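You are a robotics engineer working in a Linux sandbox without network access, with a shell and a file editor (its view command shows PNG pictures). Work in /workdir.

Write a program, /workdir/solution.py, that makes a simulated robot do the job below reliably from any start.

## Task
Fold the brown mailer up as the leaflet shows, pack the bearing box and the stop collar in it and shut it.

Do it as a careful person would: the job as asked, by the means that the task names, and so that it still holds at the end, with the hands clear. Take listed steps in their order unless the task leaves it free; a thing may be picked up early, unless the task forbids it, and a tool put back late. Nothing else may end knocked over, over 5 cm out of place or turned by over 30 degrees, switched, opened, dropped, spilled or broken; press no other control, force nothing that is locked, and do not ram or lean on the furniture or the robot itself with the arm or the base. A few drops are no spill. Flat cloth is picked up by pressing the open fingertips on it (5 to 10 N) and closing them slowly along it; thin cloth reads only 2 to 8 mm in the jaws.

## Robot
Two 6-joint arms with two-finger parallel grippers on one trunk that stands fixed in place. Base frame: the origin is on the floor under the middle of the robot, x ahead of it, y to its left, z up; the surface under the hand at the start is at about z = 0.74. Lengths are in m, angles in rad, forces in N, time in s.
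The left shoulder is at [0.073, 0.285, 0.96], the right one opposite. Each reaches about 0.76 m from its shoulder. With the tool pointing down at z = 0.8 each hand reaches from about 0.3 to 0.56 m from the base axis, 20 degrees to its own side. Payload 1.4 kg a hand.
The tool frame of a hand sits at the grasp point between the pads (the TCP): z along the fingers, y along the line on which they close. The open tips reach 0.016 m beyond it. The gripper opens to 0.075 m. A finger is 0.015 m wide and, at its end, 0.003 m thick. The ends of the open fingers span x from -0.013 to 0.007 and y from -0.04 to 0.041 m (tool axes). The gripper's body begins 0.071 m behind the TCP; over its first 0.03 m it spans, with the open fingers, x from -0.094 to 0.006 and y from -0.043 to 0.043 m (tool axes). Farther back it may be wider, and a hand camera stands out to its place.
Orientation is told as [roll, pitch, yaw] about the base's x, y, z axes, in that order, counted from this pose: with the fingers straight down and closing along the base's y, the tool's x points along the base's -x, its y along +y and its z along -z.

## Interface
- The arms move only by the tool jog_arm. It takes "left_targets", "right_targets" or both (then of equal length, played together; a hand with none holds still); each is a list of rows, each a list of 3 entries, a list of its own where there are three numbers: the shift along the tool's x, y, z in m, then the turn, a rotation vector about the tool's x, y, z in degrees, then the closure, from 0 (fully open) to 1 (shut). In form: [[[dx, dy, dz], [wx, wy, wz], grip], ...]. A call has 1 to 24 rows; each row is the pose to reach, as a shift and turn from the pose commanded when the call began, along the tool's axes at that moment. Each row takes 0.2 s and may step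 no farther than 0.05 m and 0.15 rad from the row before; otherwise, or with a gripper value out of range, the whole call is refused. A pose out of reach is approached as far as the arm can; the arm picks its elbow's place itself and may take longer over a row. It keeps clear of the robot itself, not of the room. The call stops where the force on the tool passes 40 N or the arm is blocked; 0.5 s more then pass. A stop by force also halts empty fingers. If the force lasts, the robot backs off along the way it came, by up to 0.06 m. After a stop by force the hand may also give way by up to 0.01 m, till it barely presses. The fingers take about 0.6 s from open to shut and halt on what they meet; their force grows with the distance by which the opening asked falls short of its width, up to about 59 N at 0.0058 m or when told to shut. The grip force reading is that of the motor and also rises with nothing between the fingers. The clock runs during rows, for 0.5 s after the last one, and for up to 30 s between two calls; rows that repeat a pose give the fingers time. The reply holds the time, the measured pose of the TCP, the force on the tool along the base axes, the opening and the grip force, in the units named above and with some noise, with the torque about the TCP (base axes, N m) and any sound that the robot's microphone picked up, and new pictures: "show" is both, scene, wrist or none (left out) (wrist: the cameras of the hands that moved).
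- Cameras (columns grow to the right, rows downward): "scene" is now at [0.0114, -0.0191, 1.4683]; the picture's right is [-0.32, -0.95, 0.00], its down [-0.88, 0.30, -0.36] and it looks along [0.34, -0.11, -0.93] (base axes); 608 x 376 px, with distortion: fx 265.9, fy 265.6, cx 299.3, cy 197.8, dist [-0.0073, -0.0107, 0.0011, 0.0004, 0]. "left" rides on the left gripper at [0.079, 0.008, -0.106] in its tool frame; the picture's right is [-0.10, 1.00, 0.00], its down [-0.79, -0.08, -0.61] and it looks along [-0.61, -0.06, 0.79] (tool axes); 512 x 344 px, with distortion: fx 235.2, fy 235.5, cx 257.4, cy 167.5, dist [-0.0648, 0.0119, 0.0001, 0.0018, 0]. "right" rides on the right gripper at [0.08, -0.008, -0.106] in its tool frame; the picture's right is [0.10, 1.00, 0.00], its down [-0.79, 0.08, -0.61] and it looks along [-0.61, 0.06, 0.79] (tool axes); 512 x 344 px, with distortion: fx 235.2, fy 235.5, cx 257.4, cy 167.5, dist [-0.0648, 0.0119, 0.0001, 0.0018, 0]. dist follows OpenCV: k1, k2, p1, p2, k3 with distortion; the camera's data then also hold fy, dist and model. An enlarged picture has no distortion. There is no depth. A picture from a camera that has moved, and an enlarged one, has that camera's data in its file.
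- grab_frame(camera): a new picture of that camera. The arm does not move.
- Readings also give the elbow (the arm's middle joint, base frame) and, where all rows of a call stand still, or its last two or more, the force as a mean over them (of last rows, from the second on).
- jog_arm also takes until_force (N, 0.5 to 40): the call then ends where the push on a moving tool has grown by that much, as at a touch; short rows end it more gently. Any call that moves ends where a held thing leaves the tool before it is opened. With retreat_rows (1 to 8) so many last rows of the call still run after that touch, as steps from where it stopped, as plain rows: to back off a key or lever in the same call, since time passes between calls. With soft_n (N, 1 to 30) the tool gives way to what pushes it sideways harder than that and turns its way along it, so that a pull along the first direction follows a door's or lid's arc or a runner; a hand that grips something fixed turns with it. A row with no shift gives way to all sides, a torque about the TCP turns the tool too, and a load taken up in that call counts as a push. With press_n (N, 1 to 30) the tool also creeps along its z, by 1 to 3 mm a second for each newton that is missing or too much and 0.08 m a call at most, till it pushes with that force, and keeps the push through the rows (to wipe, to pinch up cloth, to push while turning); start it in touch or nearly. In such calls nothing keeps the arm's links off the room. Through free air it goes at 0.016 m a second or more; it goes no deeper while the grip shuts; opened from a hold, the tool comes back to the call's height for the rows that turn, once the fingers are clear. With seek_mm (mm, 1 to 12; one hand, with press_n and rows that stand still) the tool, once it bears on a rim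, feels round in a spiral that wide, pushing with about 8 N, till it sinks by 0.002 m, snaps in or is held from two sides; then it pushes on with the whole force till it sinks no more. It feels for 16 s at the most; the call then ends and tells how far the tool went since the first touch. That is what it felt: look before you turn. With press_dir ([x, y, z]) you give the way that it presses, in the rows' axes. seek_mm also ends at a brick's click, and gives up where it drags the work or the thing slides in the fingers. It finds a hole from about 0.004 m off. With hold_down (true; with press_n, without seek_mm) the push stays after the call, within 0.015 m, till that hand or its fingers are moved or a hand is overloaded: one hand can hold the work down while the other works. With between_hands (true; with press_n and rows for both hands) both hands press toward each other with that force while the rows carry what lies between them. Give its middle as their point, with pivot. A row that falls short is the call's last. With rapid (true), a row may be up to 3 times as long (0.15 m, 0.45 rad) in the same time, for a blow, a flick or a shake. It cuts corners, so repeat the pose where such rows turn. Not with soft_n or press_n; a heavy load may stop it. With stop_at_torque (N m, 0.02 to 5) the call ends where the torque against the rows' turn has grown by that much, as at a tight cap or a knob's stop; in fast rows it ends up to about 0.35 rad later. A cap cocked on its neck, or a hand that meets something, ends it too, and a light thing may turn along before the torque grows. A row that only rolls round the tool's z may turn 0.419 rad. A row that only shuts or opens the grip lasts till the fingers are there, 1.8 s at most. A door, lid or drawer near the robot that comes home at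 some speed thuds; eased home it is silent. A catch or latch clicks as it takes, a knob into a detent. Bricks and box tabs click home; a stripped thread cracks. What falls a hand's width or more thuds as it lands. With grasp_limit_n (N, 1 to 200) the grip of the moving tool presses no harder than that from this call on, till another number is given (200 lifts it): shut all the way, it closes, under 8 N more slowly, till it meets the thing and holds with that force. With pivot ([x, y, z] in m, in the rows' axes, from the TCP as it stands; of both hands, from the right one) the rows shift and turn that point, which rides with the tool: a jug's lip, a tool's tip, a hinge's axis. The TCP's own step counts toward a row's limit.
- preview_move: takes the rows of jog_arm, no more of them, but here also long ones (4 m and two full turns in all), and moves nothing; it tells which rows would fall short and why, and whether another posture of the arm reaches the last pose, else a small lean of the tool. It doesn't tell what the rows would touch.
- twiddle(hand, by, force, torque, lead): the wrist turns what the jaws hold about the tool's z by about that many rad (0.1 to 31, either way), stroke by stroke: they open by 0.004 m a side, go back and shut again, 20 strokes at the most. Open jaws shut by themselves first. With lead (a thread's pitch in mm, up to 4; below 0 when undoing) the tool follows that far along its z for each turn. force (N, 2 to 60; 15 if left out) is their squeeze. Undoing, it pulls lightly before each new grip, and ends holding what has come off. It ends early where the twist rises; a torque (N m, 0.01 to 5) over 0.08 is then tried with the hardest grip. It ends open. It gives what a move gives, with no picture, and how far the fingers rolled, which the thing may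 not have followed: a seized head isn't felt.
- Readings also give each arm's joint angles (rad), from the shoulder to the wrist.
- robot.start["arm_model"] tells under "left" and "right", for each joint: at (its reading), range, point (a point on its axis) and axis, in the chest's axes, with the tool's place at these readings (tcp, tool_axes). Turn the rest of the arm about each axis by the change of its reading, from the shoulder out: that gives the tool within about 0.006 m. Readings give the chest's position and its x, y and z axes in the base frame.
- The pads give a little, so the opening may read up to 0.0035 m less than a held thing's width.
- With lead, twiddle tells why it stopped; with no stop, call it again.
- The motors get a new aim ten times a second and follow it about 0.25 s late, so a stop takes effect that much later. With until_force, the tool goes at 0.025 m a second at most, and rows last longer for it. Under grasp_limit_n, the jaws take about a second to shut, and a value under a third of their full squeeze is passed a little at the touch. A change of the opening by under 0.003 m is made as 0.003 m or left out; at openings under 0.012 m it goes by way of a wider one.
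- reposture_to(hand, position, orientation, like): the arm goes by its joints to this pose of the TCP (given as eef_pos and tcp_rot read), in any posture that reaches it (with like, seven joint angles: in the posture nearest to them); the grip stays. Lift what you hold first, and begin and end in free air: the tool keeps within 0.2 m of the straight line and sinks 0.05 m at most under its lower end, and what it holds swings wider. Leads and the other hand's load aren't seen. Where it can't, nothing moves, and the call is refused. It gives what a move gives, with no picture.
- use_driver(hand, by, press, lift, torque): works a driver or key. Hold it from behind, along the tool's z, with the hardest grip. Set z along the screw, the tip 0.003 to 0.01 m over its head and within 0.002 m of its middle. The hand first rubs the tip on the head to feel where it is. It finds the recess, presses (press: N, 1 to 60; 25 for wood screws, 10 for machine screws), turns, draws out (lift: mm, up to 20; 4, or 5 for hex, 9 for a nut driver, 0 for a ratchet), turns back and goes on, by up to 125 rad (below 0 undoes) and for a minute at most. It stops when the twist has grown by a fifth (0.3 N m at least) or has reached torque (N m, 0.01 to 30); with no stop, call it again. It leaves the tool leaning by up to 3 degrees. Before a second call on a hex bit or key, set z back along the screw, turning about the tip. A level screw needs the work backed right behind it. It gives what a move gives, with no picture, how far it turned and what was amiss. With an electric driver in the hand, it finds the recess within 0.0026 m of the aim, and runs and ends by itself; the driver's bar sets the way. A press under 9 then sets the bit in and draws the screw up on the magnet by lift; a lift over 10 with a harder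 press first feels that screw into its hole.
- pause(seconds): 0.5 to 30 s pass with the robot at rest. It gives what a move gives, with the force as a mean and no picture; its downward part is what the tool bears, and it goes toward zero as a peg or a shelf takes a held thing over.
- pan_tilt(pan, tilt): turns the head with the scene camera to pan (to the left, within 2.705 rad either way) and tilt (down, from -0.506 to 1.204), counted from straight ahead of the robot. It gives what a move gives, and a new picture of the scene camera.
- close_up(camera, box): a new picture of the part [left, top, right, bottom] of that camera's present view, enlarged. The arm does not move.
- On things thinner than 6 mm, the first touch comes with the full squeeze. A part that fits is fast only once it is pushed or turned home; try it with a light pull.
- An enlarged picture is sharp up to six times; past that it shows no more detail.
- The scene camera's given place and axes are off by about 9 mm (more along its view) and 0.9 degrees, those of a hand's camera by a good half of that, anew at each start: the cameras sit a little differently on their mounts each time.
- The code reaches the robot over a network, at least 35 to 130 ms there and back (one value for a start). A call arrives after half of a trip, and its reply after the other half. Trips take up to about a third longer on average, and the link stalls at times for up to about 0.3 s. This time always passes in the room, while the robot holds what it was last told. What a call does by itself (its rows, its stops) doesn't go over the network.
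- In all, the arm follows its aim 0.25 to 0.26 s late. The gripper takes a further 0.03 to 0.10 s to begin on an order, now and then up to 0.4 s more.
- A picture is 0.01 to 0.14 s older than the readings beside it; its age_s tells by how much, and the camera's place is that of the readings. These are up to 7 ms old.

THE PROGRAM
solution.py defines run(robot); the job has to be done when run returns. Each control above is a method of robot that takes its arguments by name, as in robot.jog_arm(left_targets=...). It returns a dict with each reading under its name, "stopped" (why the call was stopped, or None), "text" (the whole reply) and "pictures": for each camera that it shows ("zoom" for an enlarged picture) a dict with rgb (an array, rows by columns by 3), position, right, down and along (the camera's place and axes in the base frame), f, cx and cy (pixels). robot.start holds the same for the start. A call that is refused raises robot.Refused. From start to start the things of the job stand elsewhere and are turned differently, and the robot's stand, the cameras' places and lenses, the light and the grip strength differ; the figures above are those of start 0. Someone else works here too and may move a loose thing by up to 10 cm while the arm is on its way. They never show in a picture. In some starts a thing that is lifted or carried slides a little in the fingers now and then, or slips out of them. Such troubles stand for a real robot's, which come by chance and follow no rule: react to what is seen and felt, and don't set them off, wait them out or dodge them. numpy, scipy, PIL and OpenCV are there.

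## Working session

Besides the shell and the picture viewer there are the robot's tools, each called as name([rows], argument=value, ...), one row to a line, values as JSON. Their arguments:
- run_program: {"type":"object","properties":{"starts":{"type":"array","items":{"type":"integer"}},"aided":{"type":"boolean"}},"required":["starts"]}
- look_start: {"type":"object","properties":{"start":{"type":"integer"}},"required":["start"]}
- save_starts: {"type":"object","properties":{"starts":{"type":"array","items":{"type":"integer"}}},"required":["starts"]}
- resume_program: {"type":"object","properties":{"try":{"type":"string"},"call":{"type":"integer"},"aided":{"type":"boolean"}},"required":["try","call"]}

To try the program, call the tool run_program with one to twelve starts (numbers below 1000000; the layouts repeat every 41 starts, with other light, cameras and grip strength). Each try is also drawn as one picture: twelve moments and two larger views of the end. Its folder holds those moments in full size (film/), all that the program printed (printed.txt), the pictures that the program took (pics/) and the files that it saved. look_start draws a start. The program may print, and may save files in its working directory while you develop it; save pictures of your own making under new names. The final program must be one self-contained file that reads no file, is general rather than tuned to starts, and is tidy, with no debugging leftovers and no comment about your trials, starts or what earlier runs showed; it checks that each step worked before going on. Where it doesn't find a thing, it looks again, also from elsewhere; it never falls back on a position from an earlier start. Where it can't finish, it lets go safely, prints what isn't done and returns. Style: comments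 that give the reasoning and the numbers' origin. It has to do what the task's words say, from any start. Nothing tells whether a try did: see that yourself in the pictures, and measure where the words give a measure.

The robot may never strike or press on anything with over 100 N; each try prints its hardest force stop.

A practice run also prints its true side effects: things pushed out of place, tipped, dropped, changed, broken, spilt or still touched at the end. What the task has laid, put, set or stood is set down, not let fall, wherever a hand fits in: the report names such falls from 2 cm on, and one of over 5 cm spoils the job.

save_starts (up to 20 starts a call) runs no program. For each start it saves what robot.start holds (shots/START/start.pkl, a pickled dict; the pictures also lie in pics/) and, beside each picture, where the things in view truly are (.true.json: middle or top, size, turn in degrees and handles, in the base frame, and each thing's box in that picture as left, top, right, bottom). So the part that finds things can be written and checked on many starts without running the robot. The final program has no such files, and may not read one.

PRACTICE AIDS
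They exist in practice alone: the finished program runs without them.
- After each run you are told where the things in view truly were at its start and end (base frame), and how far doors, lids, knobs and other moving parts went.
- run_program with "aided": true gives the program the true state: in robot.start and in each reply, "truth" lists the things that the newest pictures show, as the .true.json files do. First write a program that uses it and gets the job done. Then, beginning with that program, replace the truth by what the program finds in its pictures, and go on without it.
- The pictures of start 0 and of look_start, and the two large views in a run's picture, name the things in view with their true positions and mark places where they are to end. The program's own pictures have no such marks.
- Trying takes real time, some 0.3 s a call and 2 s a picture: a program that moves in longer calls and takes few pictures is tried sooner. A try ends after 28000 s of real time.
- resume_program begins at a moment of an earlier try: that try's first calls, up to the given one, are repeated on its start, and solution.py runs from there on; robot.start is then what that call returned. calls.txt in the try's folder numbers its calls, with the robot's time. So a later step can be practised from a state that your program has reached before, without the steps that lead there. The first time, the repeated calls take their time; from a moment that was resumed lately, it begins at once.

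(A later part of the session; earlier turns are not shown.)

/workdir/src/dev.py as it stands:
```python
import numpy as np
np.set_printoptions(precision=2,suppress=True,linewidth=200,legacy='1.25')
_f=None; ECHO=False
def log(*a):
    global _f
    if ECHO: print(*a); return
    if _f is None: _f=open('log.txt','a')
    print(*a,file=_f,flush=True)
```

```bash
cd /workdir && cat src/a_geom.py src/b_arm.py src/c_mailer.py
```

```text
from dev import log  #DEV
from functools import lru_cache

import cv2
import numpy as np
from scipy.optimize import least_squares
from scipy.spatial.transform import Rotation

TABLE = 740.0                       # height of the bench top in the base frame
SIDE = {'left': 1, 'right': -1}     # sign of each shoulder's y in the base frame
UP = np.array([0.0, 0.0, 1.0])


class Failed(Exception):
    """A step did not work out and cannot be repeated with any hope."""


# ---------------------------------------------------------------- geometry

def vec(*v):
    return np.array(v, float)


def unit(v):
    return np.asarray(v, float) / np.linalg.norm(v)


def sin(deg):
    return np.sin(np.radians(deg))


def cos(deg):
    return np.cos(np.radians(deg))


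def angle(y, x):
    return np.degrees(np.arctan2(y, x))


def wrap(deg):
    return (deg + 180) % 360 - 180


def turn(axis, deg):
    """Rotation about axis 0, 1 or 2."""
    i, j = (axis + 1) % 3, (axis + 2) % 3
    R = np.eye(3)
    R[i, i] = R[j, j] = cos(deg)
    R[j, i] = sin(deg)
    R[i, j] = -R[j, i]
    return R


def rot(v):
    return Rotation.from_rotvec(v, degrees=True).as_matrix()


def rotvec(R):
    return Rotation.from_matrix(R).as_rotvec(degrees=True)


def pose(R=np.eye(3), p=(0, 0, 0)):
    T = np.eye(4)
    T[:3, :3], T[:3, 3] = R, p
    return T


def inverse(T):
    return pose(T[:3, :3].T, -T[:3, :3].T @ T[:3, 3])


def apply(T, points):
    """Points taken through a pose, or through each of many poses."""
    points = np.asarray(points, float)
    return points @ np.swapaxes(T[..., :3, :3], -1, -2) + (T[..., None, :3, 3] if points.ndim > 1 else T[..., :3, 3])


def nudge(v):
    """Pose of a small shift v[:3] and turn v[3:6]."""
    return pose(rot(v[3:6]), v[:3])


def as_nudge(T):
    return np.r_[T[:3, 3], rotvec(T[:3, :3])]


def on_table(place):
    """Pose of a thing that lies on the bench at place = (x, y, yaw), or of many."""
    x, y, yaw = np.moveaxis(np.asarray(place, float), -1, 0)
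    T = np.tile(pose(p=TABLE * UP), x.shape + (1, 1))
    T[..., 0, 0] = T[..., 1, 1] = cos(yaw)
    T[..., 1, 0], T[..., 0, 1], T[..., 0, 3], T[..., 1, 3] = sin(yaw), -sin(yaw), x, y
    return T


def block(xs, ys, zs):
    return np.array([(x, y, z) for x in xs for y in ys for z in zs], float)
from a_geom import *  #DEV


# ---------------------------------------------------------------- the arms

# Link lengths and joint ranges are those of robot.start["arm_model"].
JOINT_AXES = (2, 1, 1, 1, 0, 2)
LINKS = np.array([(20, 0, 0), (0, 0, 264), (-60, 0, 245), (0, 0, 74), (0, 0, 0), (44, 0, 166.3)])
JOINT_LOW = vec(-148, -88, 2, -88, -88, -118)
JOINT_HIGH = vec(148, 118, 175, 88, 88, 118)
TOOL_DOWN = np.diag([-1.0, 1.0, -1.0])     # roll, pitch and yaw count from here
OPENING = 75.0
TIP = 16.0                                 # the fingertips lie this far beyond the TCP

# Give of the joints in rad per N m, measured by pressing on the bench: the motors'
# springs, which the readings show, and the gears behind them, which they do not.
MOTOR_GIVE = 1 / vec(80, 80, 80, 10, 10, 10)
GEAR_GIVE = vec(0.0005, 0.0005, 0.002, 0.01, 0.015, 0.02)

# What is calibrated for an arm, with its usual value and spread: six joint zeros,
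# shift and tilt of the shoulder, shift and tilt of the hand camera on its mount.
ARM_USUAL = np.r_[np.zeros(6), 0, 0, -4, 0, -1.1, 0, np.zeros(6)]
ARM_SPREAD = vec(1.2, 1.2, 1.7, 2.3, 1.7, 1.5, 9, 4, 5, 0.3, 0.6, 0.3, 4, 4, 4, 0.4, 0.4, 0.4)


class Arm:
    """Kinematics of one arm, and the link between its readings and its true pose."""

    def __init__(self, name):
        self.name = name
        self.shoulder = vec(60, 300 * SIDE[name], 960)
        self.errors = ARM_USUAL.copy()

    def joints(self, reply):
        """The six real joints out of the seven that are read, the same way round on both arms."""
        j, s = np.degrees(reply[self.name + '_joint angles']), -SIDE[self.name]
        return vec(s * j[0], j[1], j[3], j[4], s * (j[5] - 90), s * j[6])

    def chain(self, q):
        """Tool pose, and a point on each joint's axis with that axis."""
        p, R, points, axes = self.shoulder, np.eye(3), [], []
        for axis, joint, link in zip(JOINT_AXES, q, LINKS):
            points.append(p)
            axes.append(R[:, axis])
            R = R @ turn(axis, joint)
            p = p + R @ link
        return pose(R, p), np.array(points), np.array(axes)

    def solve(self, T):
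        """Joint angles for tool poses (one or many), and the degrees left to the nearest limit."""
        R = T[..., :3, :3]
        x, y, z = np.moveaxis(T[..., :3, 3] - R @ LINKS[5] - self.shoulder, -1, 0)
        swing = angle(y, x)
        c, s = cos(swing)[..., None], sin(swing)[..., None]
        ahead, aside = c * R[..., 0, :] + s * R[..., 1, :], c * R[..., 1, :] - s * R[..., 0, :]
        pitch = angle(ahead[..., 2], R[..., 2, 2]) % 360
        out = np.hypot(x, y) - LINKS[0, 0] - LINKS[3, 2] * sin(pitch)
        up = z - LINKS[3, 2] * cos(pitch)
        a, b = LINKS[1, 2], np.linalg.norm(LINKS[2])
        stretch = (out ** 2 + up ** 2 - a ** 2 - b ** 2) / (2 * a * b)
        bend = np.degrees(np.arccos(np.clip(stretch, -1, 1)))
        lean = angle(out, up) - angle(b * sin(bend), a + b * cos(bend))
        elbow = bend + angle(-LINKS[2, 0], LINKS[2, 2])
        q = np.stack([swing, lean, elbow, wrap(pitch - lean - elbow),
                      np.degrees(np.arcsin(np.clip(-aside[..., 2], -1, 1))), angle(aside[..., 0], aside[..., 1])], -1)
        straight = bend - 15 - 100 * np.maximum(abs(stretch) - 1, 0)    # a straight elbow is a limit too
        return q, np.minimum(np.minimum(q - JOINT_LOW, JOINT_HIGH - q).min(-1), straight)

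    def mounting(self, errors):
        return pose(p=self.shoulder) @ nudge(errors[6:12]) @ pose(p=-self.shoulder)

    def torques(self, q, point, force):
        _, points, axes = self.chain(q)
        return np.cross(axes, point - points) @ force / 1000

    def true_pose(self, q, errors=None, load=None):
        """Where the tool truly is at the readings q, with the force load on its tip."""
        errors = self.errors if errors is None else errors
        if load is not None:
            q = q + np.degrees(GEAR_GIVE * self.torques(q, apply(self.chain(q)[0], TIP * UP), load))
        return self.mounting(errors) @ self.chain(q + errors[:6])[0]

    def margin(self, T):
        q, left = self.solve(inverse(self.mounting(self.errors)) @ T)
        q = q - self.errors[:6]
        return np.minimum(left, np.minimum(q - JOINT_LOW, JOINT_HIGH - q).min(-1))

    def aim(self, T, point=None, force=None):
        """The pose to command so that the tool truly stands at T and pushes with force at point."""
        q = self.solve(inverse(self.mounting(self.errors)) @ T)[0]
        if force is not None:
            q = q + np.degrees((MOTOR_GIVE + GEAR_GIVE) * self.torques(q, point, force))
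        return self.chain(q - self.errors[:6])[0]

    def solids(self, q, width):
        """Hand and links as convex point sets in the base frame, a little oversize."""
        T, points, _ = self.chain(q + self.errors[:6])
        parts = [apply(T, part) for part in hand_solids(width)]
        for a, b, r in ((1, 2, 55), (2, 3, 50), (3, 4, 42)):
            cube = block((-r, r), (-r, r), (-r, r))
            parts.append(np.vstack([points[a] + cube, points[b] + cube]))
        return [apply(self.mounting(self.errors), part) for part in parts]


def hand_solids(width):
    """Fingers, rail, body and camera in tool axes, measured in pictures of the hand."""
    parts = []
    for s in (1, -1):
        # sections of a finger: height, its back edge and its thickness; the front edge is straight
        cuts = [block((back, 6), (s * width / 2, s * (width / 2 + thick)), (z,))
                for z, back, thick in ((16, -6, 2.5), (0, -21, 5.5), (-14, -32, 7.5), (-50, -62, 26), (-64, -94, 26))]
        parts += [np.vstack(pair) for pair in zip(cuts, cuts[1:])]
    return parts + [block((-94, 6), (-46, 46), (-87, -62)), block((-74, -14), (-30, 30), (-190, -87)),
                    block((-14, 70), (-12, 12), (-133, -113)), block((62, 100), (-25, 25), (-135, -95))]


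@lru_cache
def hand_points(width):
    """Corners of the hand's parts and of the wrist, and points between them, for clearance tests."""
    solids = hand_solids(width)
    parts = [solids[3], *solids[7:], block((-42, 42), (-42, 42), (-42, 42)) - LINKS[5]]
    return np.unique(np.vstack([((part[:, None] + part[None]) / 2).reshape(-1, 3) for part in parts]), axis=0)


SHELF = block((-200, 168), (-450, 450), (895, 922))     # the plate that carries the arms
from b_arm import *  #DEV


# ---------------------------------------------------------------- the mailer

def arc(x, y, radius, start, end, count):
    return [(x + radius * cos(a), y + radius * sin(a)) for a in np.linspace(start, end, count)]


def mirrored(half):
    return half + [(-x, y) for x, y in half[::-1]]


# The die cut, measured in enlarged pictures of the flat blank. The mailer frame has its
# origin under the middle of the base, x to the right, y toward the lid and z up.
CARD = 3.0
WALL_Y = 56.5       # creases of the front and back wall
WALL = 63.0         # height of all walls
EAR_X, EAR = 90.0, 51.0
SIDE_X = 93.3       # crease of an outer side wall
INNER_X, INNER = 163.0, 60.0
LID_Y, WING_X, TUCK_Y = 119.5, 82.0, 229.2


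def cut_panels():
    """name: (parent, point on its crease, direction in which it lies from there, outline)"""
    panels = {
        'base': (None, (0, 0), (0, 0), mirrored([(SIDE_X, -WALL_Y), (SIDE_X, WALL_Y)])),
        'front': ('base', (0, -WALL_Y), (0, -1),
                  mirrored([(EAR_X, -WALL_Y), (EAR_X, -119)] + arc(0, -119, 11, 0, 75, 4))),
        'back': ('base', (0, WALL_Y), (0, 1), mirrored([(EAR_X, WALL_Y), (EAR_X, LID_Y)])),
        'lid': ('back', (0, LID_Y), (0, 1), mirrored([(WING_X, LID_Y), (WING_X, TUCK_Y)])),
        'tuck': ('lid', (0, TUCK_Y), (0, 1), mirrored([(76.5, TUCK_Y)] + arc(56.5, 266, 20, 0, 90, 5)))}
    ear = [(90, 59.5), (137, 59.5), (141, 63), (141, 103), (117, 116.5), (90, 117.5)]
    inner = [(163, 53.5), (223, 50.5), (223, 40), (226, 38), (226, 20), (223, 18)]
    for s, side in ((1, 'right '), (-1, 'left ')):
        for name, parent, x, outline in (
                ('back ear', 'back', EAR_X, ear),
                ('front ear', 'front', EAR_X, [(x, -y) for x, y in ear]),
                ('outer', 'base', SIDE_X, [(93.3, -57.5), (156.3, -57.5), (156.3, 57.5), (93.3, 57.5)]),
                ('top', side + 'outer', SIDE_X + WALL, [(156.3, -57.5), (163, -57.5), (163, 57.5), (156.3, 57.5)]),
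                ('inner', side + 'top', INNER_X, inner + [(x, -y) for x, y in inner[::-1]]),
                ('wing', 'lid', WING_X, [(82, 123), (90, 123), (106, 130), (122, 144), (131, 157), (134.5, 168),
                                         (134.5, 205), (82, 222.5)])):
            panels[side + name] = (parent, (s * x, 0), (s, 0), [(s * x, y) for x, y in outline])
    return panels


PANELS = cut_panels()


def panel_poses(angles):
    """For each panel, the pose that takes its flat outline to the mailer frame.

    The creases lie in the middle of the card, which is z = 0 of the flat outline."""
    poses = {}
    for name, (parent, crease, way, _) in PANELS.items():
        if parent is None:
            poses[name] = pose(p=CARD / 2 * UP)
            continue
        fold, crease = angles.get(name, 0), vec(*crease, 0)
        R = turn(1, -fold * way[0]) if way[0] else turn(0, fold * way[1])
        poses[name] = poses[parent] @ pose(R, crease - R @ crease)
    return poses


def edge_samples(outline, step=7):
    """Points along an outline, with the outward normal at each."""
    corners = np.array(outline, float)
    following = np.roll(corners, -1, 0)
    hand = np.sign(np.sum(corners[:, 0] * following[:, 1] - corners[:, 1] * following[:, 0]))
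    points, normals = [], []
    for a, b in zip(corners, following):
        count = int(round(np.linalg.norm(b - a) / step))
        along = unit(b - a)
        points += [(*(a + (b - a) * (i + 0.5) / count), 0) for i in range(count)]
        normals += [(hand * along[1], -hand * along[0], 0)] * count
    return np.array(points), np.array(normals)


def dense_outline(outline, step=25):
    """The outline in short pieces, which stay straight enough under a lens's distortion."""
    corners = [vec(x, y, 0) for x, y in outline]
    return np.vstack([np.linspace(a, b, int(np.linalg.norm(b - a) / step) + 1, endpoint=False)
                      for a, b in zip(corners, corners[1:] + corners[:1])])


EDGES = {name: edge_samples(panel[3]) for name, panel in PANELS.items()}
RINGS = {name: dense_outline(panel[3]) for name, panel in PANELS.items()}
```

```bash
cd /workdir && cat src/f_rig.py src/g_job.py
```

```text
from e_bench import *  #DEV
import pickle  #DEV


# ---------------------------------------------------------------- moving and looking

# Moves are written in a frame that lies on the bench, mostly the mailer's. AHEAD is the
# frame of a mailer that squarely faces the robot: x to the robot's right, y away from it.
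AHEAD = -90.0
UPRIGHT = turn(2, -AHEAD) @ TOOL_DOWN      # fingers down, closing along x, camera toward -y


def attitude(lean_x, lean_y, roll):
    """An upright hand, rolled about the vertical and then leant over toward +x and +y."""
    return rot((-lean_y, lean_x, 0)) @ turn(2, roll) @ UPRIGHT


def attitude_of(R):
    back = -R[:, 2]
    lean = back[:2] * np.degrees(np.arccos(np.clip(back[2], -1, 1))) / (np.linalg.norm(back[:2]) + 1e-9)
    camera = rot((-lean[1], lean[0], 0)).T @ R[:, 0]
    return vec(*lean, np.degrees(np.arctan2(camera[0], -camera[1])))


class Way:
    """A waypoint in the base frame, kept as numbers that may be interpolated.

    point is where the tip of one finger's pad (finger = 1 or -1, along the tool's y) or the
    middle between both tips (0) is to be, and force is what it is to exert there."""

    def __init__(self, numbers):
        self.numbers = numbers
        self.point, self.force = numbers[0:3], numbers[3:6]
        self.width, self.offset = numbers[9], vec(0, numbers[10], TIP)
        R = turn(2, AHEAD) @ attitude(*numbers[6:9])
        self.pose = pose(R, self.point - R @ self.offset)

    @staticmethod
    def at(place, point, lean, width=0, finger=0, force=(0, 0, 0)):
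        """From a point, lean (x, y, roll) and force given in the frame at place."""
        frame, extra = on_table(place), wrap(place[2] - AHEAD)
        lean = turn(2, extra) @ vec(*lean) + extra * UP
        return Way(np.r_[apply(frame, point), frame[:3, :3] @ force, lean, width, finger * width / 2])

    @staticmethod
    def of(T, width):
        """From a pose of the tool in the base frame."""
        return Way(np.r_[apply(T, TIP * UP), 0, 0, 0, attitude_of(turn(2, -AHEAD) @ T[:3, :3]), width, 0])

    def raised(self, height):
        return self.but(self.point + height * UP)

    def toward(self, other, share):
        return Way(self.numbers + share * (other.numbers - self.numbers))

    def but(self, point=None, force=None, width=None):
        numbers = self.numbers.copy()
        for part, value in ((slice(0, 3), point), (slice(3, 6), force)):
            if value is not None:
                numbers[part] = value
        if width is not None:
            numbers[9:] = width, numbers[10] * width / max(self.width, 1e-6)
        return Way(numbers)


class Rig:
    """The robot, with moves through true waypoints and pictures with true poses."""

    def __init__(self, robot):
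        self.robot, self.reply = robot, robot.start
        self.arms = {hand: Arm(hand) for hand in SIDE}
        self.calibration = Calibration(self.arms)
        self.commanded, self.way, self.gripping = {}, {}, set()
        self.overview = self.bench = None
        self.calls, self.truth = 0, {}  #DEV
        for hand in SIDE:
            self.take_pose(hand)

    def call(self, name, **arguments):
        self.calls += 1  #DEV
        reply = getattr(self.robot, name)(**arguments)
        if 'left_joint angles' in reply:
            self.reply = reply
        self.note(name, reply)  #DEV
        return reply

    def joints(self, hand):
        return self.arms[hand].joints(self.reply)

    def width(self, hand):
        return 1000 * self.reply[hand + '_grip_width']

    def load(self, hand):
        """Force on the tool along the base axes."""
        return np.array(self.reply.get(hand + '_mean force', self.reply[hand + '_contact_force']), float)

    def tool(self, hand):
        return self.arms[hand].true_pose(self.joints(hand), load=self.load(hand))

    def point(self, hand):
        """Where the point of the present waypoint has truly got to."""
        return apply(self.tool(hand), self.way[hand].offset)

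    def take_pose(self, hand):
        """Goes on from where the arm stands, as the robot does after a stop."""
        T, width = self.arms[hand].true_pose(self.joints(hand)), self.width(hand)
        old = self.way.get(hand)
        offset = old.offset if old else TIP * UP
        self.commanded[hand] = self.arms[hand].chain(self.joints(hand))[0]
        self.way[hand] = Way(np.r_[apply(T, offset), 0, 0, 0, attitude_of(turn(2, -AHEAD) @ T[:3, :3]),
                                   old.width if old else width, offset[1]])

    def aim(self, hand, way):
        return self.arms[hand].aim(way.pose, way.point, way.force)

    def go(self, paths, step=45, settle=0, **options):
        """Plays {hand: waypoints} together, step mm in each row of 0.2 s; tells whether it got through."""
        paths = {hand: path if isinstance(path, list) else [path] for hand, path in paths.items()}
        rows, now = [], {hand: self.way[hand] for hand in paths}
        for i in range(max(map(len, paths.values()))):
            goal = {hand: path[min(i, len(path) - 1)] for hand, path in paths.items()}
            count = 1
            for hand in paths:
                before = self.aim(hand, now[hand]) if rows else self.commanded[hand]
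                change = as_nudge(inverse(before) @ self.aim(hand, goal[hand]))
                # 8 degrees keep a row within the 0.15 rad that it may turn
                count = max(count, np.linalg.norm(change[:3]) / step, np.linalg.norm(change[3:]) / 8)
            count = int(np.ceil(count - 0.01))
            rows += [{hand: now[hand].toward(goal[hand], (k + 1) / count) for hand in paths} for k in range(count)]
            now = goal
        return self.play(rows + rows[-1:] * settle, **options)

    def play(self, rows, **options):
        """Sends rows of waypoints, split where one would step too far, 24 to a call."""
        hands, steps = list(rows[0]), []
        before = {hand: self.commanded[hand] for hand in hands}
        for row in rows:
            change = {hand: as_nudge(inverse(before[hand]) @ self.aim(hand, row[hand])) for hand in hands}
            count = int(max(max(np.linalg.norm(c[:3]) / 49, np.linalg.norm(c[3:]) / 8.5) for c in change.values())) + 1
            steps += [(row, {hand: before[hand] @ nudge(change[hand] * (k + 1) / count) for hand in hands})
                      for k in range(count)]
            before = steps[-1][1]
        self.check(rows)  #DEV
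        for first in range(0, len(steps), 24):
            chunk, targets = steps[first:first + 24], {}
            for hand in hands:
                shifts = [as_nudge(inverse(self.commanded[hand]) @ poses[hand]) for _, poses in chunk]
                targets[hand + '_targets'] = [
                    [(shift[:3] / 1000).tolist(), shift[3:].tolist(),
                     1.0 if hand in self.gripping else float(np.clip(1 - row[hand].width / OPENING, 0, 1))]
                    for shift, (row, _) in zip(shifts, chunk)]
                self.way[hand], self.commanded[hand] = chunk[-1][0][hand], chunk[-1][1][hand]
            if self.call('jog_arm', **targets, **options)['stopped']:
                for hand in SIDE:
                    self.take_pose(hand)
                return False
        return True

    def room(self, hand, poses, width=OPENING):
        """Clearance of the hand in each pose from shelf, leaflet and joint limits (3 mm to the degree)."""
        points = apply(poses, hand_points(width))
        shelf = np.linalg.norm(np.maximum(np.maximum(SHELF.min(0) - points, points - SHELF.max(0)), 0), axis=-1)
        gaps = np.minimum(shelf - 8, self.bench.leaflet_gap(points) if self.bench else 99)
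        return np.minimum(gaps.min(-1), 3 * self.arms[hand].margin(poses))

    def room_along(self, hand, ways):
        return self.room(hand, np.array([way.pose for way in ways])).min()

    def picture(self, data, hand=None):
        """A picture with its true pose and the robot's own parts marked."""
        picture = Picture(data)
        picture.arm = self.arms.get(hand)
        if hand:
            picture.joints = self.joints(hand)
            picture.mount = inverse(picture.arm.chain(picture.joints)[0]) @ picture.told
        picture.pose = self.calibration.camera(picture)
        solids = [SHELF]
        for name, arm in self.arms.items():
            solids += arm.solids(self.joints(name), self.width(name))
        picture.hide(solids, 6 if hand else int(picture.focal[0] / 130))
        self.pictures = getattr(self, 'pictures', [])[-3:] + [picture]  #DEV
        return picture

    def hand_picture(self, hand):
        return self.picture(self.call('grab_frame', camera=hand)['pictures'][hand], hand)

    def scene_picture(self):
        """The head looks straight ahead and as far down as it can, and is never moved again."""
        self.overview = self.picture(self.call('pan_tilt', pan=0.0, tilt=1.2)['pictures']['scene'])
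        return self.overview

    def close_up(self, points):
        """An enlarged part of the scene camera's view that holds these points."""
        pixels = self.overview.project(points)
        middle, half = (pixels.max(0) + pixels.min(0)) / 2, (pixels.max(0) - pixels.min(0)) / 2 + 6
        size = vec(*self.overview.size[::-1]) - 1
        half = np.minimum(max(half / size) * size, size / 2)
        middle = np.clip(middle, half, size - half)
        box = [int(round(v)) for v in (*(middle - half), *(middle + half))]
        return self.picture(self.call('close_up', camera='scene', box=box)['pictures']['zoom'])
    #DEV<
    def note(self, name, reply):
        for t in reply.get('truth') or []: self.truth[t['name'].replace('brown mailer ','')]=t
        self.fresh=[t['name'].replace('brown mailer ','') for t in reply.get('truth') or []]
        if reply.get('stopped'): log('STOP',self.calls,reply['stopped'])
        for line in reply['text'].splitlines():
            if line and not line.startswith(('t:','left_','right_','chest','head','truth','{','[')) and not any(k in line for k in('picture','joints allow','taken','cx and cy')) and len(line)<400: log('  >',self.calls,line)
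    def check(self, rows):
        for hand in rows[0]:
            m=min(self.arms[hand].margin(r[hand].pose) for r in rows)
            if m<2: log('REACH',self.calls+1,hand,round(m,1),*[self.arms[hand].solve(r[hand].pose)[0].round() for r in rows if self.arms[hand].margin(r[hand].pose)==m][:1])
            if m<-4: raise Failed('reach')
        import sys; sys.path.insert(0,'/workdir'); from plan import handpts,cKDTree
        worst={}
        for r in rows:
            W={**self.way,**r}; P={h:apply(W[h].pose,handpts(int(round(W[h].width/5)*5))) for h in SIDE}
            d={'hands':cKDTree(P['left'][::2]).query(P['right'][::2],distance_upper_bound=40)[0].min()-8}
            for h in r:
                far=np.linalg.norm(P[h]-apply(W[h].pose,TIP*UP),axis=1)>55
                d['table '+h]=P[h][far,2].min()-TABLE+5; d['shelf '+h]=np.linalg.norm(np.maximum(np.maximum(SHELF.min(0)-P[h],P[h]-SHELF.max(0)),0),axis=1).min()
            for k,v in d.items(): worst[k]=min(worst.get(k,99),v)
        bad={k:round(v) for k,v in worst.items() if v<14}
        if bad: log('NEAR',self.calls+1,bad)
    #DEV>
from f_rig import *  #DEV


# ---------------------------------------------------------------- the job

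class Job:
    def __init__(self, robot):
        self.rig = Rig(robot)
        self.place, self.angles = None, {}
        self.items = goods()

    def rest(self, *hands, out=300):
        self.rig.go({hand: Way.at((0, 0, AHEAD), (-out * SIDE[hand], 340, 210), (0, 0, 0), OPENING) for hand in hands or SIDE})

    def stand_aside(self):
        self.rig.go({hand: [Way.at((0, 0, AHEAD), (-420 * s, 340, 215), (0, -10, 0), OPENING),
                            Way.at((0, 0, AHEAD), (-600 * s, 240, 220), (20 * s, -10, 40 * s), OPENING)]
                     for hand, s in SIDE.items()})

    def see(self, item, picture, around=None):
        """Looks for the item in a picture and notes its place; tells whether it was found."""
        spot = item.spot(picture, self.rig.bench, around)
        if spot is not None and picture is self.rig.overview:
            picture = self.rig.close_up(block((-65, 65), (-65, 65), (0,)) + (*spot, TABLE))
        place = None if spot is None else item.fit(picture, spot)
        if place is not None:
            item.place = place
        return place is not None

    def grasps(self, item, place, pitches):
        """Ways to hold the item at place, the jaws level and square to its sides: (roll, pitch, way)."""
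        turns = np.arange(0, 360, 15) if item.round else np.arange(0, 360, 90) + place[2] - AHEAD
        return [(roll, pitch, Way.at((*place[:2], AHEAD), (0, 0, 4 + 6 * abs(sin(pitch))),
                                     (pitch * sin(roll), -pitch * cos(roll), roll), OPENING))
                for roll in wrap(turns) for pitch in pitches]

    def pick(self, item, hand, pitches):
        rig = self.rig
        for _ in range(6):
            def merit(grasp):
                roll, pitch, way = grasp
                return min(rig.room_along(hand, [way, way.raised(30), way.raised(70)]), 40) - 0.2 * abs(pitch) - 0.05 * abs(roll)
            aimed = item.place
            roll, pitch, way = max(self.grasps(item, aimed, pitches), key=merit)
            way = way.but(way.point - 8 * way.pose[:3, 2] / way.pose[2, 2] * (1, 1, 0))
            log('grasp', roll, pitch, merit((roll, pitch, way)))
            rig.go({hand: way.raised(60)}, settle=1)
            if not self.see(item, rig.hand_picture(hand), aimed):
                raise Failed('item')
            change = item.place - aimed
            if np.linalg.norm(change[:2]) > 15 or (not item.round and abs((change[2] + 45) % 90 - 45) > 6):
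                continue
            way = way.but(way.point + (*change[:2], 0))
            rig.go({hand: [way.raised(30), way]}, step=15, settle=1)
            self.st('down', hand)
            rig.gripping.add(hand)
            rig.go({hand: way}, settle=4, grasp_limit_n=item.squeeze)
            self.st('grip', hand)
            if abs(rig.width(hand) - item.width + 1.5) < 4:
                return roll, pitch, way
            self.release(hand)
        raise Failed('pick')

    def release(self, hand, width=OPENING, rise=60):
        rig = self.rig
        rig.gripping.discard(hand)
        way = rig.way[hand].but(width=width)
        rig.go({hand: [way] * 3 + [way.raised(rise)]}, step=20, grasp_limit_n=200)

    def park(self, item, hand, spot):
        rig = self.rig
        roll, pitch, way = self.pick(item, hand, (-20, 0, 20))
        goal = way.but(way.point + (*(spot - item.place[:2]), 0))
        rig.go({hand: [way.raised(14), goal.raised(14)]}, step=20)
        self.st('carried', hand)
        rig.go({hand: goal.raised(-2)}, step=8, settle=1)
        self.st('set', hand)
        self.release(hand)
        self.see(item, rig.hand_picture(hand), spot)

    def find_mailer(self):
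        rig = self.rig
        self.rest(out=420)
        picture = rig.scene_picture()
        place, share = match_blank(picture, vec(400, -50), 300, np.arange(-180, 180, 4))
        log('blank', place, share)
        self.place = place

    def calibrate(self, leans):
        rig, calibration = self.rig, self.rig.calibration
        calibration.places.append(self.place)
        calibration.add(rig.close_up(np.vstack(footprint(self.place, {}))))
        spots = apply(on_table(self.place), [(0, y, 0) for y in range(0, 161, 20)])
        for hand in SIDE:
            s = -SIDE[hand]
            for (lean_x, lean_y, roll), height in leans:
                lean = (s * lean_x, lean_y, s * roll)
                sight = attitude(*lean) @ (-73, 0, 122)
                ways = [Way.at((*spot[:2], AHEAD), height * sight / sight[2], lean, OPENING) for spot in spots]
                ways = [way for way in ways if rig.room(hand, way.pose) > 12]
                if ways:
                    rig.go({hand: min(ways, key=lambda way: abs(way.point[0] - 400))}, settle=2)
                    calibration.add(rig.hand_picture(hand))
            self.rest(hand)
        self.place = calibration.places[-1]
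        rig.overview.pose = calibration.camera(rig.overview)
        log('calibrated', calibration.cost, self.place, *('\n' + str(a.errors.round(1)) for a in rig.arms.values()))

    def locate(self, names=(), spread=15, angle_spread=20):
        rig = self.rig
        picture = rig.close_up(np.vstack(footprint(self.place, self.angles)))
        camera = inverse(picture.pose)

        def model(x):
            frame = camera @ on_table(x[:3])
            return [{n: frame @ T for n, T in panel_poses({**self.angles, **dict(zip(names, x[3:]))}).items()}]
        fit = EdgeFit([picture], model, np.r_[self.place, [self.angles.get(n, 0) for n in names]],
                      [spread, spread, spread / 3] + [angle_spread] * len(names), (20, 14, 9, 5, 3, 2))
        log('locate', fit.x.round(1), 'moved', (fit.x[:3] - self.place).round(1), fit.count(), round(fit.share(), 2), self.true())
        self.place = fit.x[:3]
        self.angles.update(zip(names, fit.x[3:]))

    def way(self, hand, point, lean, width=0, finger=0, force=(0, 0, 0)):
        """A waypoint in the mailer frame, written for the right hand and mirrored for the left."""
        s = -SIDE[hand]
        flip = vec(s, 1, 1)
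        return Way.at(self.place, flip * point, vec(s, 1, s) * lean, width, s * finger, flip * force)

    def tip(self, hand):
        """Where the hand's point is, in the coordinates of way()."""
        return apply(inverse(on_table(self.place)), self.rig.point(hand)) * (-SIDE[hand], 1, 1)

    def hold(self, hand, spot, lean=(25, 0, 90), width=OPENING, force=20, height=70):
        rig, spot = self.rig, vec(*spot, CARD)
        rig.go({hand: [self.way(hand, spot + z * UP, lean, width) for z in (height, 12)]})
        rig.go({hand: [self.way(hand, spot, lean, width, 0, (0, 0, -f)) for f in (2, force)]}, step=12, settle=1)
        self.st('hold', hand)

    def let_go(self, hand, shift=(0, 0, 60)):
        rig = self.rig
        here = rig.way[hand].but(rig.point(hand), (0, 0, 0))
        shift = turn(2, self.place[2]) @ (vec(-SIDE[hand], 1, 1) * shift)
        rig.go({hand: [here, here.but(here.point + shift)]}, step=25)

    def peel(self, hand, edge, heading, to, lean=0, squeeze=15, press=26):
        rig, edge, out = self.rig, vec(*edge, 0), vec(cos(heading), sin(heading), 0)
        inner = -1 if heading < -45 else 1
        level = rot(lean * out) @ attitude(0, 0, heading + 90 * (1 - inner))

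        def way(point, tilt, width, force=0):
            return self.way(hand, point, attitude_of(rot(tilt * np.cross(out, UP)) @ level), width, inner, -force * UP)
        anchor = edge + (5 - OPENING) * out + (CARD + 6 * abs(sin(lean))) * UP
        rig.go({hand: [way(anchor + 70 * UP, -3, OPENING), way(anchor + 10 * UP, -3, OPENING)]})
        rig.go({hand: [way(anchor, -4, OPENING, 2), way(anchor, -5, OPENING, press)]}, step=10, settle=1)
        self.st('down', hand)
        rig.gripping.add(hand)
        rig.go({hand: way(anchor, -5, OPENING - 5, press)}, settle=4, grasp_limit_n=squeeze)
        self.st('closed', hand)
        width = rig.width(hand)
        rig.play([{hand: way(anchor, tilt, width, press)} for tilt in np.linspace(-5, to, 12)[1:]])
        self.st('tilted', hand)
        rig.gripping.discard(hand)
        rig.go({hand: [way(anchor, to, OPENING, 8)] * 2}, settle=2, grasp_limit_n=200)
        self.let_go(hand)

    def slide(self, goal, corners, squeeze=3):
        rig, place = self.rig, self.place
        change = vec(*(goal[:2] - place[:2]), wrap(goal[2] - place[2]))

        def tip(hand, share, back, z, push=0, down=0, drag=0):
            spot, inward = vec(*corners[hand][:2], 0), vec(cos(corners[hand][2]), sin(corners[hand][2]), 0)
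            here, ahead = on_table(place + share * change), on_table(place + (share + 0.01) * change)
            force = push * here[:3, :3] @ unit(sum(vec(*c[:2], 0) for c in corners.values()) - 2 * spot)
            force += drag * unit(apply(ahead, spot) - apply(here, spot)) - down * UP
            return self.upright(hand, apply(here, spot - back * inward + z * UP)).but(force=force)
        rig.go({h: [tip(h, 0, 14, 60), tip(h, 0, 14, 10)] for h in SIDE})
        rig.go({h: [tip(h, 0, 14, -1, 0, 2), tip(h, 0, 0, -1, squeeze + 1, 2)] for h in SIDE}, step=7, settle=1)
        self.st('in')
        rig.go({h: [tip(h, k, 0, -1, squeeze, 2, 2.2) for k in np.linspace(0, 1, 6)[1:]] for h in SIDE}, step=12, settle=2)
        self.place = np.array(goal, float)
        self.st('slid')
        rig.go({h: [tip(h, 1, 0, 0), tip(h, 1, 10, 8), tip(h, 1, 14, 60)] for h in SIDE}, step=20)

    @staticmethod
    def upright(hand, point):
        """A shut hand at a point of the bench, leaning just a little for reach or off the shelf."""
        away = point[:2] - (60, 300 * SIDE[hand])
        lean = np.interp(np.linalg.norm(away), (400, 500), (0, -12)) * unit(away) + (np.interp(point[0], (200, 260), (12, 0)), 0)
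        return Way(np.r_[point, 0, 0, 0, -lean[1], lean[0], -60 * SIDE[hand] + 0.4 * angle(away[1], away[0]), 0, 0])

    def snap(self, tag, half=170, centre=(0, 0, 40)):  #DEV
        p = self.rig.close_up(apply(on_table(self.place), block((-half, half), (-half * .6, half * .6), (0,)) + centre))  #DEV
        cv2.imwrite(f'{self.rig.calls:03d}_{tag}.png', p.rgb[..., ::-1].astype(np.uint8))  #DEV
    #DEV<
    def peek(self,hand,tag,k=1,half=22):
        rig=self.rig; c=Picture(rig.robot.start['pictures'][hand]) if False else None
        T=rig.way[hand].offset*(1,k,1); a=rig.arms[hand]; s=-SIDE[hand]
        R=np.column_stack([(0.1*s,1,0),(-.79,.08*s,-.61),(-.61,.06*s,.79)]); q=R.T@(T+(3,0,0)-vec(79.5,-8*s,-106)); u=vec(257,167)+235*q[:2]/q[2]
        r=rig.call('close_up',camera=hand,box=[int(u[0]-half*1.5),int(u[1]-half),int(u[0]+half*1.5),int(u[1]+half)])
        cv2.imwrite(f'{rig.calls:03d}_{tag}.png',r['pictures']['zoom']['rgb'][...,::-1])
    def true(self):
        T=self.rig.truth; ab=lambda n:''.join(w[0] for w in n.split()).upper() if ' ' in n else n
        if 'brown mailer' not in T: return ''
        m=T['brown mailer']
        return '| '+' '.join(f"{ab(n)}={T[n]['now']:.0f}" for n in sorted(self.rig.fresh) if 'now' in T[n] and abs(T[n]['now'])>0.6)+f" M{[round(1000*c) for c in m['centre']]} {m['yaw']}"+(f" tilt {m['tilt']}" if m['tilt'] else '')
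    def st(self,tag,*hands):
        rig=self.rig; F=inverse(on_table(self.place))
        log(rig.calls,f"{rig.reply['t']:.0f}s",tag,*(f"{h[0]} {apply(F,rig.point(h)).round(1)} e{(F[:3,:3]@(rig.point(h)-rig.way[h].point)).round(0)} F{(F[:3,:3]@rig.load(h)).round(1)} w{rig.width(h):.1f}" for h in hands or SIDE),self.true())
    def save(self,tag=''):
        r=self.rig.robot; self.rig.robot=None; rep=self.rig.reply; self.rig.reply={k:v for k,v in rep.items() if k!='pictures'}
        pickle.dump(self,open(f'state_{self.rig.calls}.pkl','wb')); self.rig.robot=r; log('SAVED',self.rig.calls,tag)
    @staticmethod
    def restore(robot,run,n):
        j=pickle.load(open(f'/workdir/runs/{run}/state_{n}.pkl','rb')); j.rig.robot=robot; j.rig.gripping=getattr(j.rig,'gripping',set()); j.items=getattr(j,'items',goods()); j.rig.bench=getattr(j.rig,'bench',None); return j
    #DEV>
```

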